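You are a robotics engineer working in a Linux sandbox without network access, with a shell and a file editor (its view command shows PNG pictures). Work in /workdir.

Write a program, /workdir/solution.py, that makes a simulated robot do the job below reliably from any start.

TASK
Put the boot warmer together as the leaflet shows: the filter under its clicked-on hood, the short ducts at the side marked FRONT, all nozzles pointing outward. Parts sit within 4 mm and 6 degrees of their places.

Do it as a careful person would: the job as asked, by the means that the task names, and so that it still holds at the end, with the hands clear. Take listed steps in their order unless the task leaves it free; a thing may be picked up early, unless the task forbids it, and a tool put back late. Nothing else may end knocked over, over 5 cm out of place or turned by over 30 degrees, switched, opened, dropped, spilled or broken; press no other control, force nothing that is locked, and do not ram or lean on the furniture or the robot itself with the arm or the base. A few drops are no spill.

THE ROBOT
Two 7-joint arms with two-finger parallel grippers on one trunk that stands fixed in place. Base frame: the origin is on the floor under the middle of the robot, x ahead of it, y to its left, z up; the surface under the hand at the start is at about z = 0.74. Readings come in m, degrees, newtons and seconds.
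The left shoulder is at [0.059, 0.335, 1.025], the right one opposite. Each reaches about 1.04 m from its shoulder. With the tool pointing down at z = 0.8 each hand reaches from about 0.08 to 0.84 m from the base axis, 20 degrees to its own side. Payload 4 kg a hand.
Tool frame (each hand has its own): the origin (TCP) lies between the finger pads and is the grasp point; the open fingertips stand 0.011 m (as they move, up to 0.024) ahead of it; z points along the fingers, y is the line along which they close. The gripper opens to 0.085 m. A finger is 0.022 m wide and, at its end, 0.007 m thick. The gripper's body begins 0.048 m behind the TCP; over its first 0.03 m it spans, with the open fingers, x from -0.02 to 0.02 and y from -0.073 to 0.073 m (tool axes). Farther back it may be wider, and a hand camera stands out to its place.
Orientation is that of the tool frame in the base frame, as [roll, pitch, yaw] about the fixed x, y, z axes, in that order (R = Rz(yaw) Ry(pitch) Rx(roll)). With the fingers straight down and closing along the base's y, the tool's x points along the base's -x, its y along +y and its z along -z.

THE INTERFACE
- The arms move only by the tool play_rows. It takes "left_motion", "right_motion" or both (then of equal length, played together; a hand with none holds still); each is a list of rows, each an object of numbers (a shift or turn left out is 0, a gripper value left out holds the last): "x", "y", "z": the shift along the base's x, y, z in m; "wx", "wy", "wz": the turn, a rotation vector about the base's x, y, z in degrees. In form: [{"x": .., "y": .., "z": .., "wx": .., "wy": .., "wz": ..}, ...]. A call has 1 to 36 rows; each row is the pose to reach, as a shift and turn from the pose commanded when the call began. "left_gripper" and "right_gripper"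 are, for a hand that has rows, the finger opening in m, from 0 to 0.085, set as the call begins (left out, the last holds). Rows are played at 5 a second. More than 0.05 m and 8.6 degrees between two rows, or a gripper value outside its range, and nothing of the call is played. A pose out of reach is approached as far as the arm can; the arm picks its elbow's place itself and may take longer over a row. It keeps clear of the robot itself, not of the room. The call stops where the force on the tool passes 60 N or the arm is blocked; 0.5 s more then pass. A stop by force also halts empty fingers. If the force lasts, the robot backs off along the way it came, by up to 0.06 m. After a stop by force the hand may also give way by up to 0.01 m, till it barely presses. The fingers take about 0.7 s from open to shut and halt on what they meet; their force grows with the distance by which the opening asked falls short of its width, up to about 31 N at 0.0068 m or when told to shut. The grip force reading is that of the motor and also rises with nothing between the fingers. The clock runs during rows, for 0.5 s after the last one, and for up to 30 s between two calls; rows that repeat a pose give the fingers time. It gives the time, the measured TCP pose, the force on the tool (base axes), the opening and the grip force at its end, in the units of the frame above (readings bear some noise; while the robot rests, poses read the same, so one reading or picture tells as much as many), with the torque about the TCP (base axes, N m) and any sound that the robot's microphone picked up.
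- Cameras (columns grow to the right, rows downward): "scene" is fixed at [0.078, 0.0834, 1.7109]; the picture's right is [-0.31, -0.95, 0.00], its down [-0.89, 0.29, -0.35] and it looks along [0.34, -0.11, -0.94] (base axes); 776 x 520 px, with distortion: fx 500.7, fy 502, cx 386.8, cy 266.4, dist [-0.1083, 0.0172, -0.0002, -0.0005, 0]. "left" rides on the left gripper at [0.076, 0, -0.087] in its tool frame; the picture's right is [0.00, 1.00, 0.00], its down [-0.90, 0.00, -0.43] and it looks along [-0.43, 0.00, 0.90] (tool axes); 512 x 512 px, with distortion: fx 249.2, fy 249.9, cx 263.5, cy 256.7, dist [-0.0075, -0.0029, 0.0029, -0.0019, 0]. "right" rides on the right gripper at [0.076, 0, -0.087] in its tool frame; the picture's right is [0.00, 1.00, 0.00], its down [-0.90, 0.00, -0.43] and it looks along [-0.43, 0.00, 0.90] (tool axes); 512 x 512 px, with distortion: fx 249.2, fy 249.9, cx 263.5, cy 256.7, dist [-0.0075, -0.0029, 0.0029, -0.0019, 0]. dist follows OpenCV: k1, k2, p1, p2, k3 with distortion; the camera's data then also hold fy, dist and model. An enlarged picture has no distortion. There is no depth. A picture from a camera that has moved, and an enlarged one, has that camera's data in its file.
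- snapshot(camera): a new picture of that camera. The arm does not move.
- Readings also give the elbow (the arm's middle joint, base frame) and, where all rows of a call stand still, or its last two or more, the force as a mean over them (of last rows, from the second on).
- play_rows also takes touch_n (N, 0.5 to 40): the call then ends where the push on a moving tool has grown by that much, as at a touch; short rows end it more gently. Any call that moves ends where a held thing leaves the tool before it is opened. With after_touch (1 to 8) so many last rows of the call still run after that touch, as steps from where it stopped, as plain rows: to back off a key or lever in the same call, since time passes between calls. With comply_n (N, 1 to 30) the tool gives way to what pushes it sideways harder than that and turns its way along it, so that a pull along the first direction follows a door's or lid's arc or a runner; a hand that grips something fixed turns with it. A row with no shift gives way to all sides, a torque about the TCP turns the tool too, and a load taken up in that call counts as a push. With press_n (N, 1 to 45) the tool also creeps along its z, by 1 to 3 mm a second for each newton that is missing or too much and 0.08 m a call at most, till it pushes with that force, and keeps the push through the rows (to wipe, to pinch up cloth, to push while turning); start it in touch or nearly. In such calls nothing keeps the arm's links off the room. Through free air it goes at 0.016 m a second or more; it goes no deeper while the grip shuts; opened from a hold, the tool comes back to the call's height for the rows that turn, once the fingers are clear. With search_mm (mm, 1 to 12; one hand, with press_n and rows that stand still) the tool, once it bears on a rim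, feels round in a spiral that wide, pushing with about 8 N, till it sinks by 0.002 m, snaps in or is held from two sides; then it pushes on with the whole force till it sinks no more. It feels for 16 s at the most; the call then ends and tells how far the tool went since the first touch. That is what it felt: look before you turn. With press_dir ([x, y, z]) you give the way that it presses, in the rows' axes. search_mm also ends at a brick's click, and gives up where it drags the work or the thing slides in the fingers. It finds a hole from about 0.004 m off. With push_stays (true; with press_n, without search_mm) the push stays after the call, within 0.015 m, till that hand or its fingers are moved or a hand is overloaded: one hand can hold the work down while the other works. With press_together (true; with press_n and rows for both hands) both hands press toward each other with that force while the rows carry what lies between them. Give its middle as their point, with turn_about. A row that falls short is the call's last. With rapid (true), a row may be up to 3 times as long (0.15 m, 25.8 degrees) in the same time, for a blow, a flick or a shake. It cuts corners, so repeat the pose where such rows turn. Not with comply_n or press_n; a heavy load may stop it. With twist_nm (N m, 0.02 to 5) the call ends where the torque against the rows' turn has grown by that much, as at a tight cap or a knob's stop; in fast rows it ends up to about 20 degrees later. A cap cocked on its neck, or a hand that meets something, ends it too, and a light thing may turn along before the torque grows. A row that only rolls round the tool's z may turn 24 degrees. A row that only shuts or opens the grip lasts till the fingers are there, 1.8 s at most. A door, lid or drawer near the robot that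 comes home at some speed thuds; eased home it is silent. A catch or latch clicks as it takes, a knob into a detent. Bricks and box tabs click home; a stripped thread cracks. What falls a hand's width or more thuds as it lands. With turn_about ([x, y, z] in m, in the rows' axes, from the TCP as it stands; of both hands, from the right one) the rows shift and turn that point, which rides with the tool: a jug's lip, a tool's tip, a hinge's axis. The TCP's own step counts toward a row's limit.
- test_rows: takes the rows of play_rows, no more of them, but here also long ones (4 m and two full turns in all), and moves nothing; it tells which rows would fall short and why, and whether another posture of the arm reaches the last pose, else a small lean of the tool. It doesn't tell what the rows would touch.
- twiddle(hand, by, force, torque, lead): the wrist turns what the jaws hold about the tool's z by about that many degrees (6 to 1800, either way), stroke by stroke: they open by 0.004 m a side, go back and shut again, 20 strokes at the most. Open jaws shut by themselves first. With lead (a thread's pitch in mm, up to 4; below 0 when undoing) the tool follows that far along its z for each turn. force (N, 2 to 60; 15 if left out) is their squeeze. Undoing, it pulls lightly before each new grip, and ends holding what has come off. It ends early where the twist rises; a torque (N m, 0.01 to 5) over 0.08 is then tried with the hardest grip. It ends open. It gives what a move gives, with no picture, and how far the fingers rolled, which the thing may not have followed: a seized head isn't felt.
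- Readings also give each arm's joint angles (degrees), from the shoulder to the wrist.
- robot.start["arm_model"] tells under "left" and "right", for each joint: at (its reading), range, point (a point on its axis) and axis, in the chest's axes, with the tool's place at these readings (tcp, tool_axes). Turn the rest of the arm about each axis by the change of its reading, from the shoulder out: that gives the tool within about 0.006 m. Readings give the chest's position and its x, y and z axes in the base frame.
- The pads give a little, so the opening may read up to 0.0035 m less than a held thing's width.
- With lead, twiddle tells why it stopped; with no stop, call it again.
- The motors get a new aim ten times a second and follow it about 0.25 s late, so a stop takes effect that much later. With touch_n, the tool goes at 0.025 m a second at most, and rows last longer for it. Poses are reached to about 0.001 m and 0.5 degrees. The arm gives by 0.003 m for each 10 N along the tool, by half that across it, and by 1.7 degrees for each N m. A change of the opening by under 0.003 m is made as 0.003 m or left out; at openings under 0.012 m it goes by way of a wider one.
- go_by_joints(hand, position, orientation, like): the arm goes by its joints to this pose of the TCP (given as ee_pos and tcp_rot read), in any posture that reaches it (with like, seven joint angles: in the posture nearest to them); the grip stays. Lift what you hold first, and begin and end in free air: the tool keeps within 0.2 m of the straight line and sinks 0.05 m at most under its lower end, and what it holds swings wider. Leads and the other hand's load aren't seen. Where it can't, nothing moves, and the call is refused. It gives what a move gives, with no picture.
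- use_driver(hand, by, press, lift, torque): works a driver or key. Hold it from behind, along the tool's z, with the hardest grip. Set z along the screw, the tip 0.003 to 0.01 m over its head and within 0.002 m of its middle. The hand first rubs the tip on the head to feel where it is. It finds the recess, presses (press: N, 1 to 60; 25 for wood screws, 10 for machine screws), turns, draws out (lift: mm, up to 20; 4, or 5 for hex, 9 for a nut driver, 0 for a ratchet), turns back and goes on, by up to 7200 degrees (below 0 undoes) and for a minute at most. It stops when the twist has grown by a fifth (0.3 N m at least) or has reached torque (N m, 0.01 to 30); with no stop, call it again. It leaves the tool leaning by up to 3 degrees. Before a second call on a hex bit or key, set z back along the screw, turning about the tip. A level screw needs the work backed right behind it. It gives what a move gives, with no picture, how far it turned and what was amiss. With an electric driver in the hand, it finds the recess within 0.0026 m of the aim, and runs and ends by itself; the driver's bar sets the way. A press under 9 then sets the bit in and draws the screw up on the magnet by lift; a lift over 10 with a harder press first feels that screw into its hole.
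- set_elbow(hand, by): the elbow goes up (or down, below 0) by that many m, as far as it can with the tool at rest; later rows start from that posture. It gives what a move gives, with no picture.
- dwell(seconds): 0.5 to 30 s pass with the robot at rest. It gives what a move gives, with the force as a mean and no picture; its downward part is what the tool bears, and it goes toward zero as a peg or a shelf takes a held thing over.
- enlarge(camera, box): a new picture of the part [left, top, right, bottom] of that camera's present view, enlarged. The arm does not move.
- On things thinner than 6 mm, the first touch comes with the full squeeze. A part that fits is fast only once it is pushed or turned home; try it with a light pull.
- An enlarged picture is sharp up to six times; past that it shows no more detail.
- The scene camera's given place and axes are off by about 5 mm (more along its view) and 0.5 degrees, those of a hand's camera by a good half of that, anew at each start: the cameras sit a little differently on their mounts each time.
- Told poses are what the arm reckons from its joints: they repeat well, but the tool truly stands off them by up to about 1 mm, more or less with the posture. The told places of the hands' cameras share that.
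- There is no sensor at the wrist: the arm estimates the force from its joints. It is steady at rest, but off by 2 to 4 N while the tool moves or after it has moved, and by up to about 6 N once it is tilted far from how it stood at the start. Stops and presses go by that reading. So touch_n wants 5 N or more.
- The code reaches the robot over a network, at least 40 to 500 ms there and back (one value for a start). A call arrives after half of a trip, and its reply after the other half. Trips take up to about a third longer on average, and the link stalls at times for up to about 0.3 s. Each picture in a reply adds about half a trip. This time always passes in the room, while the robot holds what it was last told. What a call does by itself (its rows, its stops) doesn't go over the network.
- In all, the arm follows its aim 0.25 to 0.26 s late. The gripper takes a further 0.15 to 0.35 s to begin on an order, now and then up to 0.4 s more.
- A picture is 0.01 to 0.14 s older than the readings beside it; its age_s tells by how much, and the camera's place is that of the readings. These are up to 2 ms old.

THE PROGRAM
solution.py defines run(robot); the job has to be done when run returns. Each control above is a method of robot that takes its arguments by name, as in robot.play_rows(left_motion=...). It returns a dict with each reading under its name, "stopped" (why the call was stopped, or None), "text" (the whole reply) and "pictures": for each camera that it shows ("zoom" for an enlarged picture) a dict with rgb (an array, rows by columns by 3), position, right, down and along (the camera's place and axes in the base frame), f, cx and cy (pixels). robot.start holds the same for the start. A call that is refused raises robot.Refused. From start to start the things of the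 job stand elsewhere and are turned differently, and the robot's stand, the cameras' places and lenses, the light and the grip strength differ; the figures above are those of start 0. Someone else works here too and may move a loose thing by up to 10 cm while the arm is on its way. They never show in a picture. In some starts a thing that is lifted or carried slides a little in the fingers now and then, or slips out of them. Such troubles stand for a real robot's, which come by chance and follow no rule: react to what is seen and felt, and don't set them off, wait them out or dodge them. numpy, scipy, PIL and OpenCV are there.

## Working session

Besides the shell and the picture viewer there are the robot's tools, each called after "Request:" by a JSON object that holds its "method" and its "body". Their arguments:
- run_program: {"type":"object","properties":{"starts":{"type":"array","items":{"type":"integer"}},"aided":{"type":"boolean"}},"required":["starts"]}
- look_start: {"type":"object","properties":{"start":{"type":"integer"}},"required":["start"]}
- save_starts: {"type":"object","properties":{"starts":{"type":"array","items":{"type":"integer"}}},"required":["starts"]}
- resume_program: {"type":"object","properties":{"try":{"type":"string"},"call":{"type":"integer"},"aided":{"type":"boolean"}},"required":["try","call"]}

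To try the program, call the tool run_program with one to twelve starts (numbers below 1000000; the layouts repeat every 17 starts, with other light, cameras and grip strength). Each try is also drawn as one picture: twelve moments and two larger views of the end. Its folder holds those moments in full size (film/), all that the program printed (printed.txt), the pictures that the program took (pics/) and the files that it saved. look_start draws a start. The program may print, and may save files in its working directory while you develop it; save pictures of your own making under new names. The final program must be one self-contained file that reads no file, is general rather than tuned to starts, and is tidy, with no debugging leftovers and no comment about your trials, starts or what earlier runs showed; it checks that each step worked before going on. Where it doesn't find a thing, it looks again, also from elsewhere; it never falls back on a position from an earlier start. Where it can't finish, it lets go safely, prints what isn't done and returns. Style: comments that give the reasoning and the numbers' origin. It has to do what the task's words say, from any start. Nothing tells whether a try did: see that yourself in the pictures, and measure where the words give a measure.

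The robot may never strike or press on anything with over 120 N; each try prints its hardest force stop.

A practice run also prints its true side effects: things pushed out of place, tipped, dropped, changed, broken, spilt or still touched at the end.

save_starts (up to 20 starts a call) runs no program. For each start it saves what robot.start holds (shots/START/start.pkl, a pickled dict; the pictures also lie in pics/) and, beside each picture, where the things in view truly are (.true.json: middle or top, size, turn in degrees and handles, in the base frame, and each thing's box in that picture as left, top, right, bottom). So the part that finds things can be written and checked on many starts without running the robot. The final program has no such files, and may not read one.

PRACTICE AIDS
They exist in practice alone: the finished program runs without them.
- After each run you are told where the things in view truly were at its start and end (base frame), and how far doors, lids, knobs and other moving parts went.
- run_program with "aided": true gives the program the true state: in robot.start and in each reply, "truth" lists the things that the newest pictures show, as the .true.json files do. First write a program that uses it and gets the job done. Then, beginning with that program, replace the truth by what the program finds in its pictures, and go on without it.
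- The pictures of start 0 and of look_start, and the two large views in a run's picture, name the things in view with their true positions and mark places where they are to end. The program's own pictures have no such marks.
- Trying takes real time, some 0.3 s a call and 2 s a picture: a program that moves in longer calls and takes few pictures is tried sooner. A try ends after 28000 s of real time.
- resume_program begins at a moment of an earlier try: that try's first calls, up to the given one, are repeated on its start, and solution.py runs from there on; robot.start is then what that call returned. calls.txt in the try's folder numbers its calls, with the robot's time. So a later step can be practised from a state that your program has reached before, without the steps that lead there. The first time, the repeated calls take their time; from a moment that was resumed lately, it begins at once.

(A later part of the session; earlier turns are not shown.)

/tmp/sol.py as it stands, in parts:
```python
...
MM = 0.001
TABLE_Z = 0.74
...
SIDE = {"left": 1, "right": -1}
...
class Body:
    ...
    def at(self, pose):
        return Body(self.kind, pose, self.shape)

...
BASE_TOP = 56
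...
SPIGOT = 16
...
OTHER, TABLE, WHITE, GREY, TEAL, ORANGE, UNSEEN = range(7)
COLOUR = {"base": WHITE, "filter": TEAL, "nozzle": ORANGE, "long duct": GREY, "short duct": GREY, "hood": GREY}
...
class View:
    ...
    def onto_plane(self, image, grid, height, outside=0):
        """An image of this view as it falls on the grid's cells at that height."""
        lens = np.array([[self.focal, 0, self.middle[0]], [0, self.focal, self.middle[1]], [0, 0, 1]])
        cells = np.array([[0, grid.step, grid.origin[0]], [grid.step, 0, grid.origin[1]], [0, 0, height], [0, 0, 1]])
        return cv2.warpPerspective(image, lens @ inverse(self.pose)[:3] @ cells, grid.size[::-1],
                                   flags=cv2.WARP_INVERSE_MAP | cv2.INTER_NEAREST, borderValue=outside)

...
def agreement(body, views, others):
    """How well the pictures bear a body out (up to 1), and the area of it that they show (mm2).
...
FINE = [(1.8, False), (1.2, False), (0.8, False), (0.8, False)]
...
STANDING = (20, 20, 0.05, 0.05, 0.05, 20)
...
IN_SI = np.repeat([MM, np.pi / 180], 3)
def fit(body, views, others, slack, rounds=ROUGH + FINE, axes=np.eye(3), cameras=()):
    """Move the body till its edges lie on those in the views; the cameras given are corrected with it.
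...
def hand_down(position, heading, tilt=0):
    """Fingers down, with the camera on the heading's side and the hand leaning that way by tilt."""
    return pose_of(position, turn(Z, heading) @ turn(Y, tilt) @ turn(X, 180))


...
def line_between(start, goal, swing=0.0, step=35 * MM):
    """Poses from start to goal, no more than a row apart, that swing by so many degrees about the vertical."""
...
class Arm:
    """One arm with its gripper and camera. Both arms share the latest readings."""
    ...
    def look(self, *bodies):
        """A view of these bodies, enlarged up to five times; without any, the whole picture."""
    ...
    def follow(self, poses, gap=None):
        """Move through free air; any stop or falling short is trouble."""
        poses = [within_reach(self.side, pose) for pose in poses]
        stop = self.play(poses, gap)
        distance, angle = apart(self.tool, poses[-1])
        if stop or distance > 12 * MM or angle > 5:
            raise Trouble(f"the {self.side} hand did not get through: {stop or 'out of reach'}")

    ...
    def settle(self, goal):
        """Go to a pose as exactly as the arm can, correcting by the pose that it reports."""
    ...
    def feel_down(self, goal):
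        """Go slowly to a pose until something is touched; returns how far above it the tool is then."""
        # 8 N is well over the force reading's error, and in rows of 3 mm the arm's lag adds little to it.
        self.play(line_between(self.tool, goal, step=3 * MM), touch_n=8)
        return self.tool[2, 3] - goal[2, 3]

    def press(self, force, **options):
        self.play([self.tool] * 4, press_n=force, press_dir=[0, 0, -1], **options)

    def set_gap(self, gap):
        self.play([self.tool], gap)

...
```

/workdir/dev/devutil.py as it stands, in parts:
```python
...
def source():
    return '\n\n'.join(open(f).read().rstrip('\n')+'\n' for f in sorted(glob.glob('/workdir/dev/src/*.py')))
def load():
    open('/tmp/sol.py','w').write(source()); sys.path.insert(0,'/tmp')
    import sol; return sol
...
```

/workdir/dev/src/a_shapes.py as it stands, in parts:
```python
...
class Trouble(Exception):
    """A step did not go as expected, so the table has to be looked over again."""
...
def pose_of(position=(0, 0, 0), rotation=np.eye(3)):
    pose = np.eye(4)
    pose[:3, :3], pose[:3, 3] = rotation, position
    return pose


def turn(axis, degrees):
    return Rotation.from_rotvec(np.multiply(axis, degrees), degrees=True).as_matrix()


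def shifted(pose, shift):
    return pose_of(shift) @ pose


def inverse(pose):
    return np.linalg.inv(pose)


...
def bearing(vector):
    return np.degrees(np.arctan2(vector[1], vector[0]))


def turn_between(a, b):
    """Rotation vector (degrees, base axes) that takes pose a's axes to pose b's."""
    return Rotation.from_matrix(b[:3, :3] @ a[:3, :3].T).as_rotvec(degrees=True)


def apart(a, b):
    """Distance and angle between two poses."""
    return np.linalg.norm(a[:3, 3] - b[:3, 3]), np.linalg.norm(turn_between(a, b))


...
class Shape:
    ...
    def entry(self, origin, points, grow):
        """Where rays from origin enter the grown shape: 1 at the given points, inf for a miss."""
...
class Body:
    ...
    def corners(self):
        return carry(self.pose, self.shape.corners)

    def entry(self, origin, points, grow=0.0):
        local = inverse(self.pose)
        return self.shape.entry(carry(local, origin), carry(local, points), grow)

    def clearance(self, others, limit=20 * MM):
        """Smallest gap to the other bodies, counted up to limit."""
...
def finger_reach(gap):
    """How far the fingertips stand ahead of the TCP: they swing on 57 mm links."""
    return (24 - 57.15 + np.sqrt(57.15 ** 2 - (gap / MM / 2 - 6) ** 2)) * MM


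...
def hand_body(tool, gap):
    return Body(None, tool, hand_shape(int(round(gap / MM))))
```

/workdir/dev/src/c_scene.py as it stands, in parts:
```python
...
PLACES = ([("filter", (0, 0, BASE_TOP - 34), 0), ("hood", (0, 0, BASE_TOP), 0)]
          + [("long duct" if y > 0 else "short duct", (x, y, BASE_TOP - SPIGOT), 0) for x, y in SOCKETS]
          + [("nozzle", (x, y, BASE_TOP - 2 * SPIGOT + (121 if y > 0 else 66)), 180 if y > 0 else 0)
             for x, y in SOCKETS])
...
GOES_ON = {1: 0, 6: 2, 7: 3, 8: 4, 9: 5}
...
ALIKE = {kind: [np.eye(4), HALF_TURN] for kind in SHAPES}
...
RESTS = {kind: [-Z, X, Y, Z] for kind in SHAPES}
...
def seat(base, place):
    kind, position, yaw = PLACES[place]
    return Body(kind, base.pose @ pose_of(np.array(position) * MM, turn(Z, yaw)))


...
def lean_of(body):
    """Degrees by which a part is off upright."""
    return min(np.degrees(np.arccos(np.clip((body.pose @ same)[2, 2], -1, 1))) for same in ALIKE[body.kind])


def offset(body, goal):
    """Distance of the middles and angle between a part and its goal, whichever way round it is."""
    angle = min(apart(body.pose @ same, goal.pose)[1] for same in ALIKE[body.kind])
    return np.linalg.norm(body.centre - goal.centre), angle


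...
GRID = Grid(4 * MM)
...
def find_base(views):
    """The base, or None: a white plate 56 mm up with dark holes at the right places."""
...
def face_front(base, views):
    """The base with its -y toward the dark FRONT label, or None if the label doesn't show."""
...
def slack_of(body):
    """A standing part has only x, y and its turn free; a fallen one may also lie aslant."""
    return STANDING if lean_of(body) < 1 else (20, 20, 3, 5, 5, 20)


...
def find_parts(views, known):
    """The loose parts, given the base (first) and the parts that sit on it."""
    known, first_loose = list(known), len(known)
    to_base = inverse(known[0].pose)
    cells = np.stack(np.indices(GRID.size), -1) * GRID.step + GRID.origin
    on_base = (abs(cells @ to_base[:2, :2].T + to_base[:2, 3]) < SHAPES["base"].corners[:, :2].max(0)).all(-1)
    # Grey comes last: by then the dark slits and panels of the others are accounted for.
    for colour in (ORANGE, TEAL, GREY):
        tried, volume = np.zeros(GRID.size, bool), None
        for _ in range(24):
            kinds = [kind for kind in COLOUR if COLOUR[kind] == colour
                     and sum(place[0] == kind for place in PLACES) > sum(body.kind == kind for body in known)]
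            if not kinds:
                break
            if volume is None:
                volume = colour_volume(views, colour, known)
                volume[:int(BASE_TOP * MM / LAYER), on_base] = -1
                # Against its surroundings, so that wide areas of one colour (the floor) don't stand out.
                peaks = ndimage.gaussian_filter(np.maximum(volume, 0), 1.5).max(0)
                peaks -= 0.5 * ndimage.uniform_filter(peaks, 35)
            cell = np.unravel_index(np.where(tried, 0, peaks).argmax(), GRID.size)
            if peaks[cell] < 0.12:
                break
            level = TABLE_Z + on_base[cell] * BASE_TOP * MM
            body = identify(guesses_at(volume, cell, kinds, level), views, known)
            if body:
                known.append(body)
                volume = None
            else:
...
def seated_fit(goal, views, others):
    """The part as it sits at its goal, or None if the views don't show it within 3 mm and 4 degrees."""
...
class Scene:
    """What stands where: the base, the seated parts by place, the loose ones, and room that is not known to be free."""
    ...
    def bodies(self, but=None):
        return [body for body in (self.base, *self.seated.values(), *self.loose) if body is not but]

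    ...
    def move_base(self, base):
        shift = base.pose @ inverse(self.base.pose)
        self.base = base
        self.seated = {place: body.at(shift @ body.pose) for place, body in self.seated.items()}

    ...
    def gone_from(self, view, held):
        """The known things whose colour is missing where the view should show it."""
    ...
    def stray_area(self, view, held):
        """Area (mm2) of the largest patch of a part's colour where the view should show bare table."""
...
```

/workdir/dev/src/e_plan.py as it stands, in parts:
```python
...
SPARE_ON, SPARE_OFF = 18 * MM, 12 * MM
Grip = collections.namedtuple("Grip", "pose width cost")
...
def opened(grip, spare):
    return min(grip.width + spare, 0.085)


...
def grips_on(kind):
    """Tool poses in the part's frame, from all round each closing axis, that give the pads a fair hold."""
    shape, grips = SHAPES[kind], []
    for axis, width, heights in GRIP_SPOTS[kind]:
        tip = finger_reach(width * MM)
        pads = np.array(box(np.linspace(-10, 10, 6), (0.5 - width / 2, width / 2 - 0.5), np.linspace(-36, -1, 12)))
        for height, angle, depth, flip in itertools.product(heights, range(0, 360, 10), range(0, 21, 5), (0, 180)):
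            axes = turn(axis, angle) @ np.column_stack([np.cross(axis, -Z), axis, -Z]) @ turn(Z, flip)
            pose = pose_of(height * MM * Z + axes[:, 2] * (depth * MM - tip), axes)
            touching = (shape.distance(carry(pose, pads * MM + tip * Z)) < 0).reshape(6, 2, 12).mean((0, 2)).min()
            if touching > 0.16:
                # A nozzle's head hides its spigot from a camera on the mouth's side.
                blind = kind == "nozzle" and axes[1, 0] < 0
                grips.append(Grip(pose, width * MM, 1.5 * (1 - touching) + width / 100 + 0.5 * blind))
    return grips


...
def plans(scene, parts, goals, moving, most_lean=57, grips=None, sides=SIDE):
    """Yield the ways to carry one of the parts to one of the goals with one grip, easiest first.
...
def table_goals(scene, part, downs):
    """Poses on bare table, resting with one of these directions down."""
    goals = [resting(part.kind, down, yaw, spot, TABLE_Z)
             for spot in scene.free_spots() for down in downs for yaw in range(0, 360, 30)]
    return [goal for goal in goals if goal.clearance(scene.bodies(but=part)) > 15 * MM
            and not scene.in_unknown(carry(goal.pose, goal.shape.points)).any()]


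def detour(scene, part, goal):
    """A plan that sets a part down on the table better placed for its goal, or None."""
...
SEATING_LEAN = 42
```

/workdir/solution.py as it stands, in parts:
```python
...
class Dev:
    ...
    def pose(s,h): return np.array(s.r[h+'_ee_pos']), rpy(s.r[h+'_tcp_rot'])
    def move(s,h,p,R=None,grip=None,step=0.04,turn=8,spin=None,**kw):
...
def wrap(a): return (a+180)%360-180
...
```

```bash
cd /workdir/dev && python3 - <<'E'
s=open('src/c_scene.py').read()
s=s.replace("""    # Grey comes last:""","""    # Parts stand on the table; dark things on the floor or drawn on the leaflet have none around them.
    table = np.any([view.onto_plane(view.labels, GRID, TABLE_Z) == TABLE for view in views], axis=0) | on_base
    likely = np.clip(4 * ndimage.uniform_filter(table.astype(float), 27) - 0.8, 0, 1)
    # Grey comes last:""")
s=s.replace("""                peaks -= 0.5 * ndimage.uniform_filter(peaks, 35)
""","""                peaks = (peaks - 0.5 * ndimage.uniform_filter(peaks, 35)) * likely
""")
open('src/c_scene.py','w').write(s)
s=open('src/e_plan.py').read()
s=s.replace("width / 100 +","width / 50 +")
open('src/e_plan.py','w').write(s)
E
cat > src/f_job.py <<'E'
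# ---------------------------------------------------------------- the job

# Survey stations of the left hand, mirrored for the right: (x and y from the base, heading, tilt).
# Their different headings are what tells a camera's own error from the base's place.
STATIONS = [(-0.15, 0.14, 205, 12), (-0.07, 0.03, -10, 0), (0.02, 0.19, 80, 5)]
FURTHER_STATIONS = [(0.12, 0.25, 150, 25), (-0.08, 0.33, 210, 10), (-0.25, 0.25, 100, -5), (-0.2, 0.02, 215, 0)]
# The fingertips then stay 90 mm over the leaflet, the tallest thing on the table.
STATION_Z = 1.11
# How far each part has to sink from its first possible touch.
SINKS = {"filter": 34 * MM, "hood": 16 * MM, "long duct": SPIGOT * MM, "short duct": SPIGOT * MM, "nozzle": SPIGOT * MM}


class Job:
    def __init__(self, robot):
        self.robot = robot
        readings = dict(robot.start)
        self.arms = {side: Arm(robot, readings, side) for side in SIDE}
        self.active = set(SIDE)  # the arms that are out over the table
        self.scene = None
        self.calibrated = False
        self.clicked = False  # whether the hood has been heard to click
        self.wary = True  # whether an unexplained patch of colour calls for a new survey

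    # ---- getting about

    def travel(self, arm, goal, obstacles=None):
        """Bring the hand over a pose, high enough to pass over any loose part wherever it may now stand."""
        for side in sorted(self.active - {arm.side}):
            self.park(side)
        self.active.add(arm.side)
        if self.scene is None:
            return arm.travel(goal, [], 1.02)
        floor = max([TABLE_Z + BASE_TOP * MM] + [body.corners[:, 2].max() for body in self.scene.loose]) + 15 * MM
        arm.travel(goal, self.scene.bodies() if obstacles is None else obstacles, floor)

    def park(self, side):
        """Beside the robot, out of the other arm's way and out of its camera's view."""
        self.arms[side].travel(hand_down([0.28, 0.52 * SIDE[side], 1.12], -90 * SIDE[side]), [], 0)
        self.active.discard(side)

    # ---- looking the table over

    def tour(self, middle, stations, base=None):
        """Whole views from the stations round middle and, if the base is given, enlarged ones of it."""
        whole, enlarged = [], []
        for side in sorted(SIDE, key=lambda side: side not in self.active):
            arm, sign = self.arms[side], SIDE[side]
            if arm.gap < 0.08:
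                arm.set_gap(0.085)
            for x, y, heading, tilt in stations:
                self.travel(arm, hand_down([middle[0] + x, middle[1] + sign * y, STATION_Z], sign * heading, tilt))
                whole.append(arm.look())
                if base:
                    enlarged.append(arm.look(base))
        return whole, enlarged

    def calibrate(self):
        """Find the base and use it as a target to correct the cameras' mounts; returns the whole views taken."""
        cameras = [arm.camera for arm in self.arms.values()]
        for camera in cameras:
            camera.error = np.zeros(6)
        views = [self.arms[side].look() for side in sorted(self.active)]
        base = find_base(views) or find_base(self.tour([0.55, 0], STATIONS + FURTHER_STATIONS)[0])
        if base is None:
            raise Trouble("the base is not to be seen")
        whole, enlarged = self.tour(base.centre, STATIONS, base)
        base = fit(base, enlarged, [], STANDING, [(7, False), (4, False), (2, False)] + FINE, cameras=cameras)[0]
        # The arms repeat to about 1 mm; a view that disagrees by more shows that the base was moved meanwhile.
        for view in enlarged:
            alone, residue = fit(base, [view], [], STANDING, [(5, False)] + FINE)
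            if residue > 0.4 * MM / MM or apart(alone.pose, base.pose)[0] > 2 * MM:
                raise Trouble("the base did not stay in place")
        self.calibrated = True
        return whole

    def survey(self, thorough):
        """Find everything anew. If a part is missing, look again and from more places."""
        for stations in [STATIONS + FURTHER_STATIONS] if thorough else [STATIONS, STATIONS + FURTHER_STATIONS]:
            if self.calibrated:
                views = self.tour(self.scene.base.centre if self.scene else [0.55, 0], stations)[0]
            else:
                views = self.calibrate()
            base = find_base(views)
            base = base and face_front(fit(base, views, [], STANDING, FINE)[0], views)
            if base:
                self.scene = Scene(views, base, list(self.scene.seated) if self.scene else [])
                self.clicked &= 1 in self.scene.seated
                if len(self.scene.seated) + len(self.scene.loose) == len(PLACES):
                    return
        if not base:
            raise Trouble("the base and its FRONT label are not to be seen")

    def check_surroundings(self, arm):
        """Take a whole view, and make sure that nothing in it has been moved."""
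        view = arm.look()
        gone = self.scene.gone_from(view, arm.load())
        if gone:
            raise Trouble(f"the {gone[0]} is no longer where it was")
        # A third of the smallest part's top view.
        if self.wary and self.scene.stray_area(view, arm.load()) > 600:
            self.wary = False
            raise Trouble("something lies where the table was bare")
        return view

    def refit(self, body, views, others):
        """The body as these close views show it, which has to be about where it was thought to be."""
        fitted = fit(body, views, others, slack_of(body), [(5, True), (3, True), (2.5, False)] + FINE)[0]
        distance, angle = apart(fitted.pose, body.pose)
        if agreement(fitted, views, others)[0] < 0.55 or distance > 12 * MM or angle > 20:
            raise Trouble(f"the {body.kind} is not as it was thought to be")
        return fitted

    # ---- picking up

    def pick(self, arm, plan):
        scene, part, grip = self.scene, plan.part, plan.grip
        others = scene.bodies(but=part)
        self.travel(arm, part.pose @ grip.pose)
        self.check_surroundings(arm)
        # The last look is from just over the part, so that little time is left for it to be moved.
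        tool = part.pose @ grip.pose
        rise = part.corners[:, 2].max() - tool[2, 3] + finger_reach(grip.width) + 15 * MM
        arm.move(shifted(tool, rise * Z), opened(grip, SPARE_ON))
        view = arm.look(part)
        scene.loose.remove(part)
        part = self.right_way_up(self.refit(part, [view], others), view, others)
        scene.loose.append(part)
        if offset(part, plan.part)[1] > 25:
            return None
        tool = part.pose @ grip.pose
        arm.move(shifted(tool, rise * Z))
        for _ in range(2):
            if arm.feel_down(tool) < 2 * MM:
                break
        else:
            raise Trouble(f"the hand met something on its way to the {part.kind}")
        arm.settle(tool)
        arm.set_gap(0)
        # The pads give, so the opening reads up to 3.5 mm less than the width.
        if not -4 * MM < arm.gap - grip.width < 2 * MM:
            raise Trouble(f"the fingers did not close on the {part.kind}")
        scene.loose.remove(part)
        arm.held = part.at(inverse(grip.pose))
        arm.follow(line_between(arm.tool, shifted(tool, 30 * MM * Z), step=10 * MM))
        return part

    @staticmethod
    def right_way_up(part, view, others):
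        """From afar a duct or the hood looks much the same turned over; a close view tells which it is."""
        if COLOUR[part.kind] != GREY:
            return part
        middle = pose_of(part.shape.centre)
        over = part.at(part.pose @ middle @ pose_of(rotation=turn(X, 180)) @ inverse(middle))
        over = fit(over, [view], others, slack_of(part), [(3, True), (2.5, False)] + FINE)[0]
        return max((part, over), key=lambda body: agreement(body, [view], others)[0])

    # ---- putting in place

    def find_held(self, arm, view):
        """Measure how the part sits in the fingers: it may have slid and tipped between the pads."""
        tool, others, best = arm.tool, self.scene.bodies(), (0, None)
        for tip, x, z in itertools.product((0, 10, -10, 22, -22), (0, 6, -6), (0, 8)):
            slid = pose_of([x * MM, 0, z * MM], turn(Y, tip))
            guess = arm.held.at(tool @ slid @ arm.held.pose)
            body = fit(guess, [view], others, (8, 0.7, 8, 0.4, 8, 0.4), [(4, False), (3, False)] + FINE, tool[:3, :3])[0]
            best = max(best, (agreement(body, [view], others)[0], body), key=lambda entry: entry[0])
            if best[0] > 0.8:
                break
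        if best[0] < 0.6:
            raise Trouble(f"cannot see how the {arm.held.kind} sits in the fingers")
        arm.held = arm.held.at(inverse(tool) @ best[1].pose)

    def aim(self, arm, goal, height):
        """The tool pose that puts the held part at goal; the hand is brought to that height over it."""
        tool = goal.pose @ inverse(arm.held.pose)
        if hand_body(tool, arm.gap).clearance(self.scene.bodies()) < 0.5 * MM:
            raise Trouble(f"the {goal.kind} has slid too far in the fingers")
        arm.settle(shifted(tool, height * Z))
        return tool

    def release(self, arm):
        arm.held = None
        arm.set_gap(min(arm.gap + SPARE_OFF, 0.085))
        arm.follow(line_between(arm.tool, shifted(arm.tool, 60 * MM * Z), step=15 * MM) + [shifted(arm.tool, 60 * MM * Z)] * 2)

    def seat_goal(self, place, like):
        """The place's goal as last measured, the same way round as the pose like."""
        goal = seat(self.scene.base, place)
        if goal.kind == "nozzle":
            # A duct has some play in its socket, and the nozzle goes where the duct really is.
            duct = self.scene.seated[GOES_ON[place]]
            nominal = seat(self.scene.base, GOES_ON[place])
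            goal = goal.at(duct.pose @ inverse(nominal.pose) @ goal.pose)
        return min((goal.at(goal.pose @ same) for same in ALIKE[goal.kind]), key=lambda way: apart(way.pose, like)[1])

    def measure_seat(self, arm, place, views):
        scene = self.scene
        scene.move_base(self.refit(scene.base, views, scene.bodies(but=scene.base) + arm.load()))
        if PLACES[place][0] == "nozzle":
            duct = scene.seated[GOES_ON[place]]
            scene.seated[GOES_ON[place]] = fit(seat(scene.base, GOES_ON[place]), views, scene.bodies(but=duct) + arm.load(),
                                               (1, 1, 0.05, 0.05, 0.05, 1), FINE)[0]

    def insert(self, arm, place, goal):
        scene, sink = self.scene, SINKS[goal.kind]
        self.travel(arm, shifted(goal.pose @ inverse(arm.held.pose), (sink + 45 * MM) * Z))
        self.measure_seat(arm, place, [self.check_surroundings(arm)])
        hover = sink + 12 * MM
        for attempt in range(4):
            self.aim(arm, self.seat_goal(place, goal.pose), hover)
            view = arm.look(*arm.load(), goal)
            self.find_held(arm, view)
            tool = self.aim(arm, self.seat_goal(place, goal.pose), hover)
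            # Aim 5 mm too deep, so that the seat is felt.
            high = arm.feel_down(shifted(tool, -5 * MM * Z)) - 5 * MM
            if high > sink - 4 * MM and attempt:
                # Feeling round is for the rim only: on a part that is in, it drags the base along.
                arm.press(10, search_mm=3)
            elif 2.5 * MM < high <= sink - 4 * MM:
                arm.press(15)
            if arm.tool[2, 3] - tool[2, 3] < 2.5 * MM:
                break
            arm.move(shifted(arm.tool, (tool[2, 3] + hover + 30 * MM - arm.tool[2, 3]) * Z))
            self.measure_seat(arm, place, [self.check_surroundings(arm)])
        else:
            raise Trouble(f"the {goal.kind} does not go in")
        arm.heard.clear()
        if goal.kind == "hood":
            # Beyond some 30 N the hood slides in the fingers.
            self.press_till_click(arm, (12, 20, 27))
        self.release(arm)
        self.clicked |= goal.kind == "hood" and self.has_clicked(arm)
        others = [body for body in scene.bodies() if not (goal.kind == "hood" and body.kind == "filter")]
        body = seated_fit(seat(scene.base, place), [arm.look(goal)], others)
        if body is None:
            raise Trouble(f"the {goal.kind} does not sit in its place")
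        scene.seated[place] = body

    @staticmethod
    def has_clicked(arm):
        return any("snap" in sound or "click" in sound for sound in arm.heard)

    def press_till_click(self, arm, forces):
        for force in forces:
            arm.press(force)
            if self.has_clicked(arm):
                break

    def click_hood(self):
        """Push the hood home with the shut fingertips."""
        raise Trouble("hood not clicked")

    def set_down(self, arm, goal):
        """Stand the held part on the table at goal."""
        self.travel(arm, goal.pose @ inverse(arm.held.pose))
        self.check_surroundings(arm)
        self.aim(arm, goal, 15 * MM)
        self.find_held(arm, arm.look(*arm.load()))
        tool = self.aim(arm, goal, 15 * MM)
        if arm.feel_down(shifted(tool, -5 * MM * Z)) > 9 * MM:
            raise Trouble(f"the {goal.kind} met something over the table")
        self.release(arm)
        self.scene.loose.append(self.refit(goal, [arm.look(goal)], self.scene.bodies()))

    def let_go(self):
        """After trouble: put down what a hand still holds, by feel, and lift the hands clear."""
        for arm in self.arms.values():
            if arm.held:
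                grip = Grip(inverse(arm.held.pose), arm.gap, 0)
                part = arm.load()[0]
                goals = table_goals(self.scene, part, [-Z]) or table_goals(self.scene, part, RESTS[part.kind])
                plan = next(plans(self.scene, [part], goals, part, grips=[grip], sides=[arm.side]), None)
                if plan:
                    self.travel(arm, plan.goal.pose @ grip.pose)
                    arm.move(shifted(plan.goal.pose @ grip.pose, 50 * MM * Z))
                arm.feel_down(shifted(arm.tool, (TABLE_Z - 10 * MM - arm.load()[0].corners[:, 2].min()) * Z))
                self.release(arm)
            elif arm.side in self.active:
                arm.set_gap(min(arm.gap + SPARE_OFF, 0.085))
                arm.move(shifted(arm.tool, max(1.02 - arm.tool[2, 3], 0) * Z))

    # ---- the order of work

    def next_plan(self, place):
        """What to carry next for this place, and whether it goes there or first to the table."""
        scene = self.scene
        goal = seat(scene.base, place)
        parts = [part for part in scene.loose if part.kind == goal.kind]
        if not parts:
            raise Trouble(f"no {goal.kind} is to be seen")
        in_the_way = [part for part in scene.loose if part.corners[:, 2].min() > TABLE_Z + 15 * MM]
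        plan = None if in_the_way else next(plans(scene, parts, [goal], None, SEATING_LEAN), None)
        if plan:
            return plan, True
        neighbours = sorted((part for part in scene.loose if part not in parts),
                            key=lambda part: min(np.linalg.norm(part.centre - body.centre) for body in parts + [goal]))
        for part in in_the_way + parts + neighbours[:3]:
            plan = detour(scene, part, goal if part in parts else None)
            if plan:
                return plan, False
        raise Trouble(f"found no way to take hold of a {goal.kind}")

    def fill(self, place):
        for _ in range(8):
            plan, direct = self.next_plan(place)
            arm = self.arms[plan.side]
            if not self.pick(arm, plan):
                continue
            if direct:
                return self.insert(arm, place, plan.goal)
            self.set_down(arm, plan.goal)
        raise Trouble(f"the {PLACES[place][0]} could not be brought to its place")

    def not_done(self):
        missing = [PLACES[place][0] for place in range(len(PLACES)) if not self.scene or place not in self.scene.seated]
        return missing + ([] if self.clicked else ["the hood's click"])

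    def assemble(self):
        setbacks = 0  # troubles in a row with no part seated in between
        while setbacks < 6:
            try:
                self.survey(thorough=setbacks > 2)
                if not self.not_done():
                    break
                for place in range(len(PLACES)):
                    if place not in self.scene.seated:
                        self.fill(place)
                        setbacks, self.wary = 0, True
                    if PLACES[place][0] == "hood" and not self.clicked:
                        self.click_hood()
            except Trouble as trouble:
                print(f"Looking again: {trouble}.")
                setbacks += 1
                try:
                    self.let_go()
                except Trouble as further:
                    print(f"While letting go: {further}.")
        for side in sorted(self.active):
            self.park(side)
        print("Not done: " + ", ".join(self.not_done()) if self.not_done() else "The boot warmer is put together.")


def run(robot):
    Job(robot).assemble()
E
cat > wrap.py <<'E'


# ================= development logging (not part of the final program) =================
import pickle as _pk, time as _tm, traceback as _tb, builtins as _bi
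_LOG=open('log.txt','w'); _REC=[]; _T0=_tm.time(); _ST={'t':0,'truth':None,'pic':0}
_KIND={'boot warmer base':'base','long air duct':'long duct','short air duct':'short duct','orange nozzle':'nozzle','charcoal filter':'filter','filter hood':'hood'}
def _log(*a):
    _LOG.write(f"[{_ST['t']:6.1f} c{len(_REC)} p{_ST['pic']}] "+' '.join(str(x) for x in a)+'\n'); _LOG.flush()
def print(*a):
    _log('PRINT',*a); _bi.print(f"{_ST['t']:.0f}",*a)
def _r(v,k=1e3,d=1): return np.round(np.asarray(v,float)*k,d).tolist()
def _vs(b):
    T=[t for t in _ST['truth'] or [] if _KIND.get(t['name'])==b.kind]
    if not T: return ''
    t=min(T,key=lambda t:np.linalg.norm(np.array(t['centre'])-b.centre))
    return f"vs truth {_r(b.centre-t['centre'])} yaw {(bearing(b.pose[:3,0])-t['yaw']+90)%180-90:.1f} lean {lean_of(b):.1f}/{t['tilt']}"
class _Robot:
    def __init__(s,r): s._r=r; s.start=r.start; s.Refused=r.Refused
    def __getattr__(s,name):
        f=getattr(s._r,name)
        def call(**k):
            try: r=f(**k)
            except s.Refused as e:
                _log('REFUSED',name,e); _REC.append((name,k,None)); raise
            _ST['t']=r.get('t',_ST['t'])
            if 'truth' in r and r['truth']: _ST['truth']=r['truth']
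            q={a:b for a,b in r.items() if a!='pictures'}
            if r.get('pictures'):
                _ST['pic']+=1
                q['pictures']={c:{a:b for a,b in p.items() if a!='rgb'} for c,p in r['pictures'].items()}
            _REC.append((name,k,q))
            if name=='play_rows' and (r['stopped'] or r.get('heard') or 'press_n' in k):
                h='left' if 'left_motion' in k else 'right'
                _log('   play',{a:b for a,b in k.items() if 'motion' not in a},'z',_r(r[h+'_ee_pos']),'F',r[h+'_contact_force'],(r['stopped'] or '')[:90],'HEARD '+str(r['heard']) if r.get('heard') else '',[l[:150] for l in r['text'].split('\n') if 'first touch' in l] or '')
            return r
        return call
def _hook(owner,name,after=None,before=None):
    f=owner[name] if isinstance(owner,dict) else getattr(owner,name)
    def g(*a,**k):
        c=before(*a,**k) if before else None
        r=f(*a,**k)
        if after: after(r,c,*a,**k)
        return r
    if isinstance(owner,dict): owner[name]=g
    else: setattr(owner,name,g)
_SC=[]
_hook(globals(),'agreement',lambda r,c,*a:_SC.append(round(float(r[0]),2)))
def _tilt(t): return int(round(np.degrees(np.arcsin(-t[2,0]))))
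_hook(Job,'next_plan',lambda r,c,j,place:_log(f'PLAN place {place}',r[0].part.kind,'direct' if r[1] else 'DETOUR',r[0].side,'w',_r(r[0].grip.width),'tilt',_tilt(r[0].part.pose@r[0].grip.pose),_tilt(r[0].goal.pose@r[0].grip.pose),'from',_r(r[0].part.centre,d=0),f'lean {lean_of(r[0].part):.0f}','to',_r(r[0].goal.centre,d=0),f'lean {lean_of(r[0].goal):.0f}',f'real {_tm.time()-_T0:.0f}'))
_hook(Job,'refit',lambda r,c,j,b,*a:_log('  refit',b.kind,_r(r.centre-b.centre),f'{apart(r.pose,b.pose)[1]:.1f}',_SC[-1],_vs(r)))
def _held(r,c,j,arm,v):
    d=arm.held.pose@inverse(c.pose); _log('  held',_r(arm.held.centre-c.centre),'at origin',_r(arm.held.pose[:3,3]-c.pose[:3,3]),'turn',_r(turn_between(c.pose,arm.held.pose),1),'n',len(_SC),_SC[0],max(_SC),_vs(arm.load()[0]))
def _held0(j,arm,v): _SC.clear(); return arm.held
_hook(Job,'find_held',_held,_held0)
_hook(Arm,'feel_down',lambda r,c,arm,g:_log('  feel_down',_r(r),'xy',_r((arm.tool-g)[:2,3]),'F',arm.readings[arm.side+'_contact_force']))
_hook(Arm,'set_gap',lambda r,c,arm,g:_log('  gap',_r(g),_r(arm.gap)))
_hook(Scene,'stray_area',lambda r,c,*a:_log('  stray',int(r)) if r>150 else None)
def _seated(r,c,g,views,o):
    if len(views)==1 or r is not None or _SC[-1]>.45: _log('  seated?',g.kind,_SC[-1],r is not None and (_r(r.centre-g.centre),_vs(r)))
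_hook(globals(),'seated_fit',_seated)
_hook(Scene,'__init__',lambda r,c,s,views,b,e:_log('SCENE',len(views),'views; base',_r(b.centre),f'{bearing(b.pose[:3,0]):.1f}','seated',sorted(s.seated),'loose',[(p.kind,_r(p.centre,d=0),int(lean_of(p)),round(float(agreement(p,views,s.bodies(but=p))[0]),2)) for p in s.loose]))
_hook(Job,'calibrate',lambda r,c,j:_log('CAL',[_r(a.camera.error/IN_SI,1,2) for a in j.arms.values()]))
_rw=Job.right_way_up
def _rw2(part,view,others):
    r=_rw(part,view,others)
    if COLOUR[part.kind]==GREY: _log('  way up',_SC[-2:])
    return r
Job.right_way_up=staticmethod(_rw2)
def _look(r,c,arm,*b):
    j=_ST.get('job'); sc=j and j.scene
    _ST.setdefault('views',{})[_ST['pic']]=dict(side=arm.side,tool=arm.tool,gap=arm.gap,error=arm.camera.error.copy(),table=arm.camera.table,held=arm.held and (arm.held.kind,arm.held.pose),bodies=sc and [(x.kind,x.pose) for x in sc.bodies()],seated=sc and list(sc.seated),call=len(_REC))
_hook(Arm,'look',_look)
def run(robot):
    try:
        j=Job(_Robot(robot)); _ST['job']=j; j.assemble()
    except Exception:
        _log(_tb.format_exc()); _bi.print(_tb.format_exc()[-600:])
    finally:
        _log('END real',round(_tm.time()-_T0))
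        _pk.dump(dict(rec=_REC,views=_ST.get('views'),start={k:v for k,v in robot.start.items() if k!='pictures'}),open('rec.pkl','wb'))
E
cat > build.py <<'E'
import sys
from devutil import source
s=source()
if 'final' not in sys.argv: s+=open('/workdir/dev/wrap.py').read()
open('/workdir/solution.py','w').write(s); compile(s,'s','exec'); print(len(s.splitlines()),'lines')
E
python3 build.py; df -h /workdir | tail -1; OMP_NUM_THREADS=1 timeout 570 python3 t7.py 116 117 107 103
```

```text
1517 lines
/dev/vda        252G  1.9G   80G   3% /
116 0 10 spots 6 stray [2, 11, 3, 0, 205, 3] []
    fi:lw14t10/10c1.4 ho:lw25t0/0c1.5 lo:lw33t0/0c0.8 lo:rw33t30/30c0.8 sh:lw33t0/0c0.8 [sh:rw45t30/30c1.2] sh:lw33t0/0c0.8 no:lw33t0/0c0.8 no:rw33t0/0c0.8 no:lw33t0/0c1.2 no:rw33t-10/-10c1.6 t 27 17
117 0 10 spots 6 stray [0, 101, 154, 0, 88, 12] []
    fi:lw14t0/0c1.4 ho:lw25t0/0c1.5 lo:rw33t0/0c0.8 lo:lw33t0/0c1.4 sh:rw33t0/0c0.8 sh:lw33t0/0c0.9 no:rw33t0/0c0.8 no:lw33t0/0c0.8 no:rw33t0/0c1.4 no:lw33t20/20c1.6 t 9 7
107 0 10 spots 6 stray [3, 0, 3, 0, 2, 3] []
    fi:lw14t0/0c1.4 ho:lw71t0/0c2.4 lo:lw45t-10/-10c1.3 lo:lw33t30/30c0.9 sh:lw33t0/0c0.8 [sh:rw33t40/40c0.8] sh:lw33t0/0c0.8 no:lw33t30/30c0.7 no:lw33t0/0c0.8 no:rw33t-10/-10c1.0 no:rw33t-10/-10c1.0 t 13 13
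103 0 10 spots 6 stray [0, 73, 1209, 0, 91, 9] []
    fi:lw14t0/0c1.4 ho:lw25t0/0c1.5 lo:lw45t0/0c1.0 lo:rw33t0/0c0.8 sh:rw33t0/0c0.8 sh:lw33t0/0c1.5 no:rw33t0/0c0.8 no:rw33t0/0c0.8 no:lw33t0/0c1.4 no:lw33t0/0c1.4 t 11 13
```

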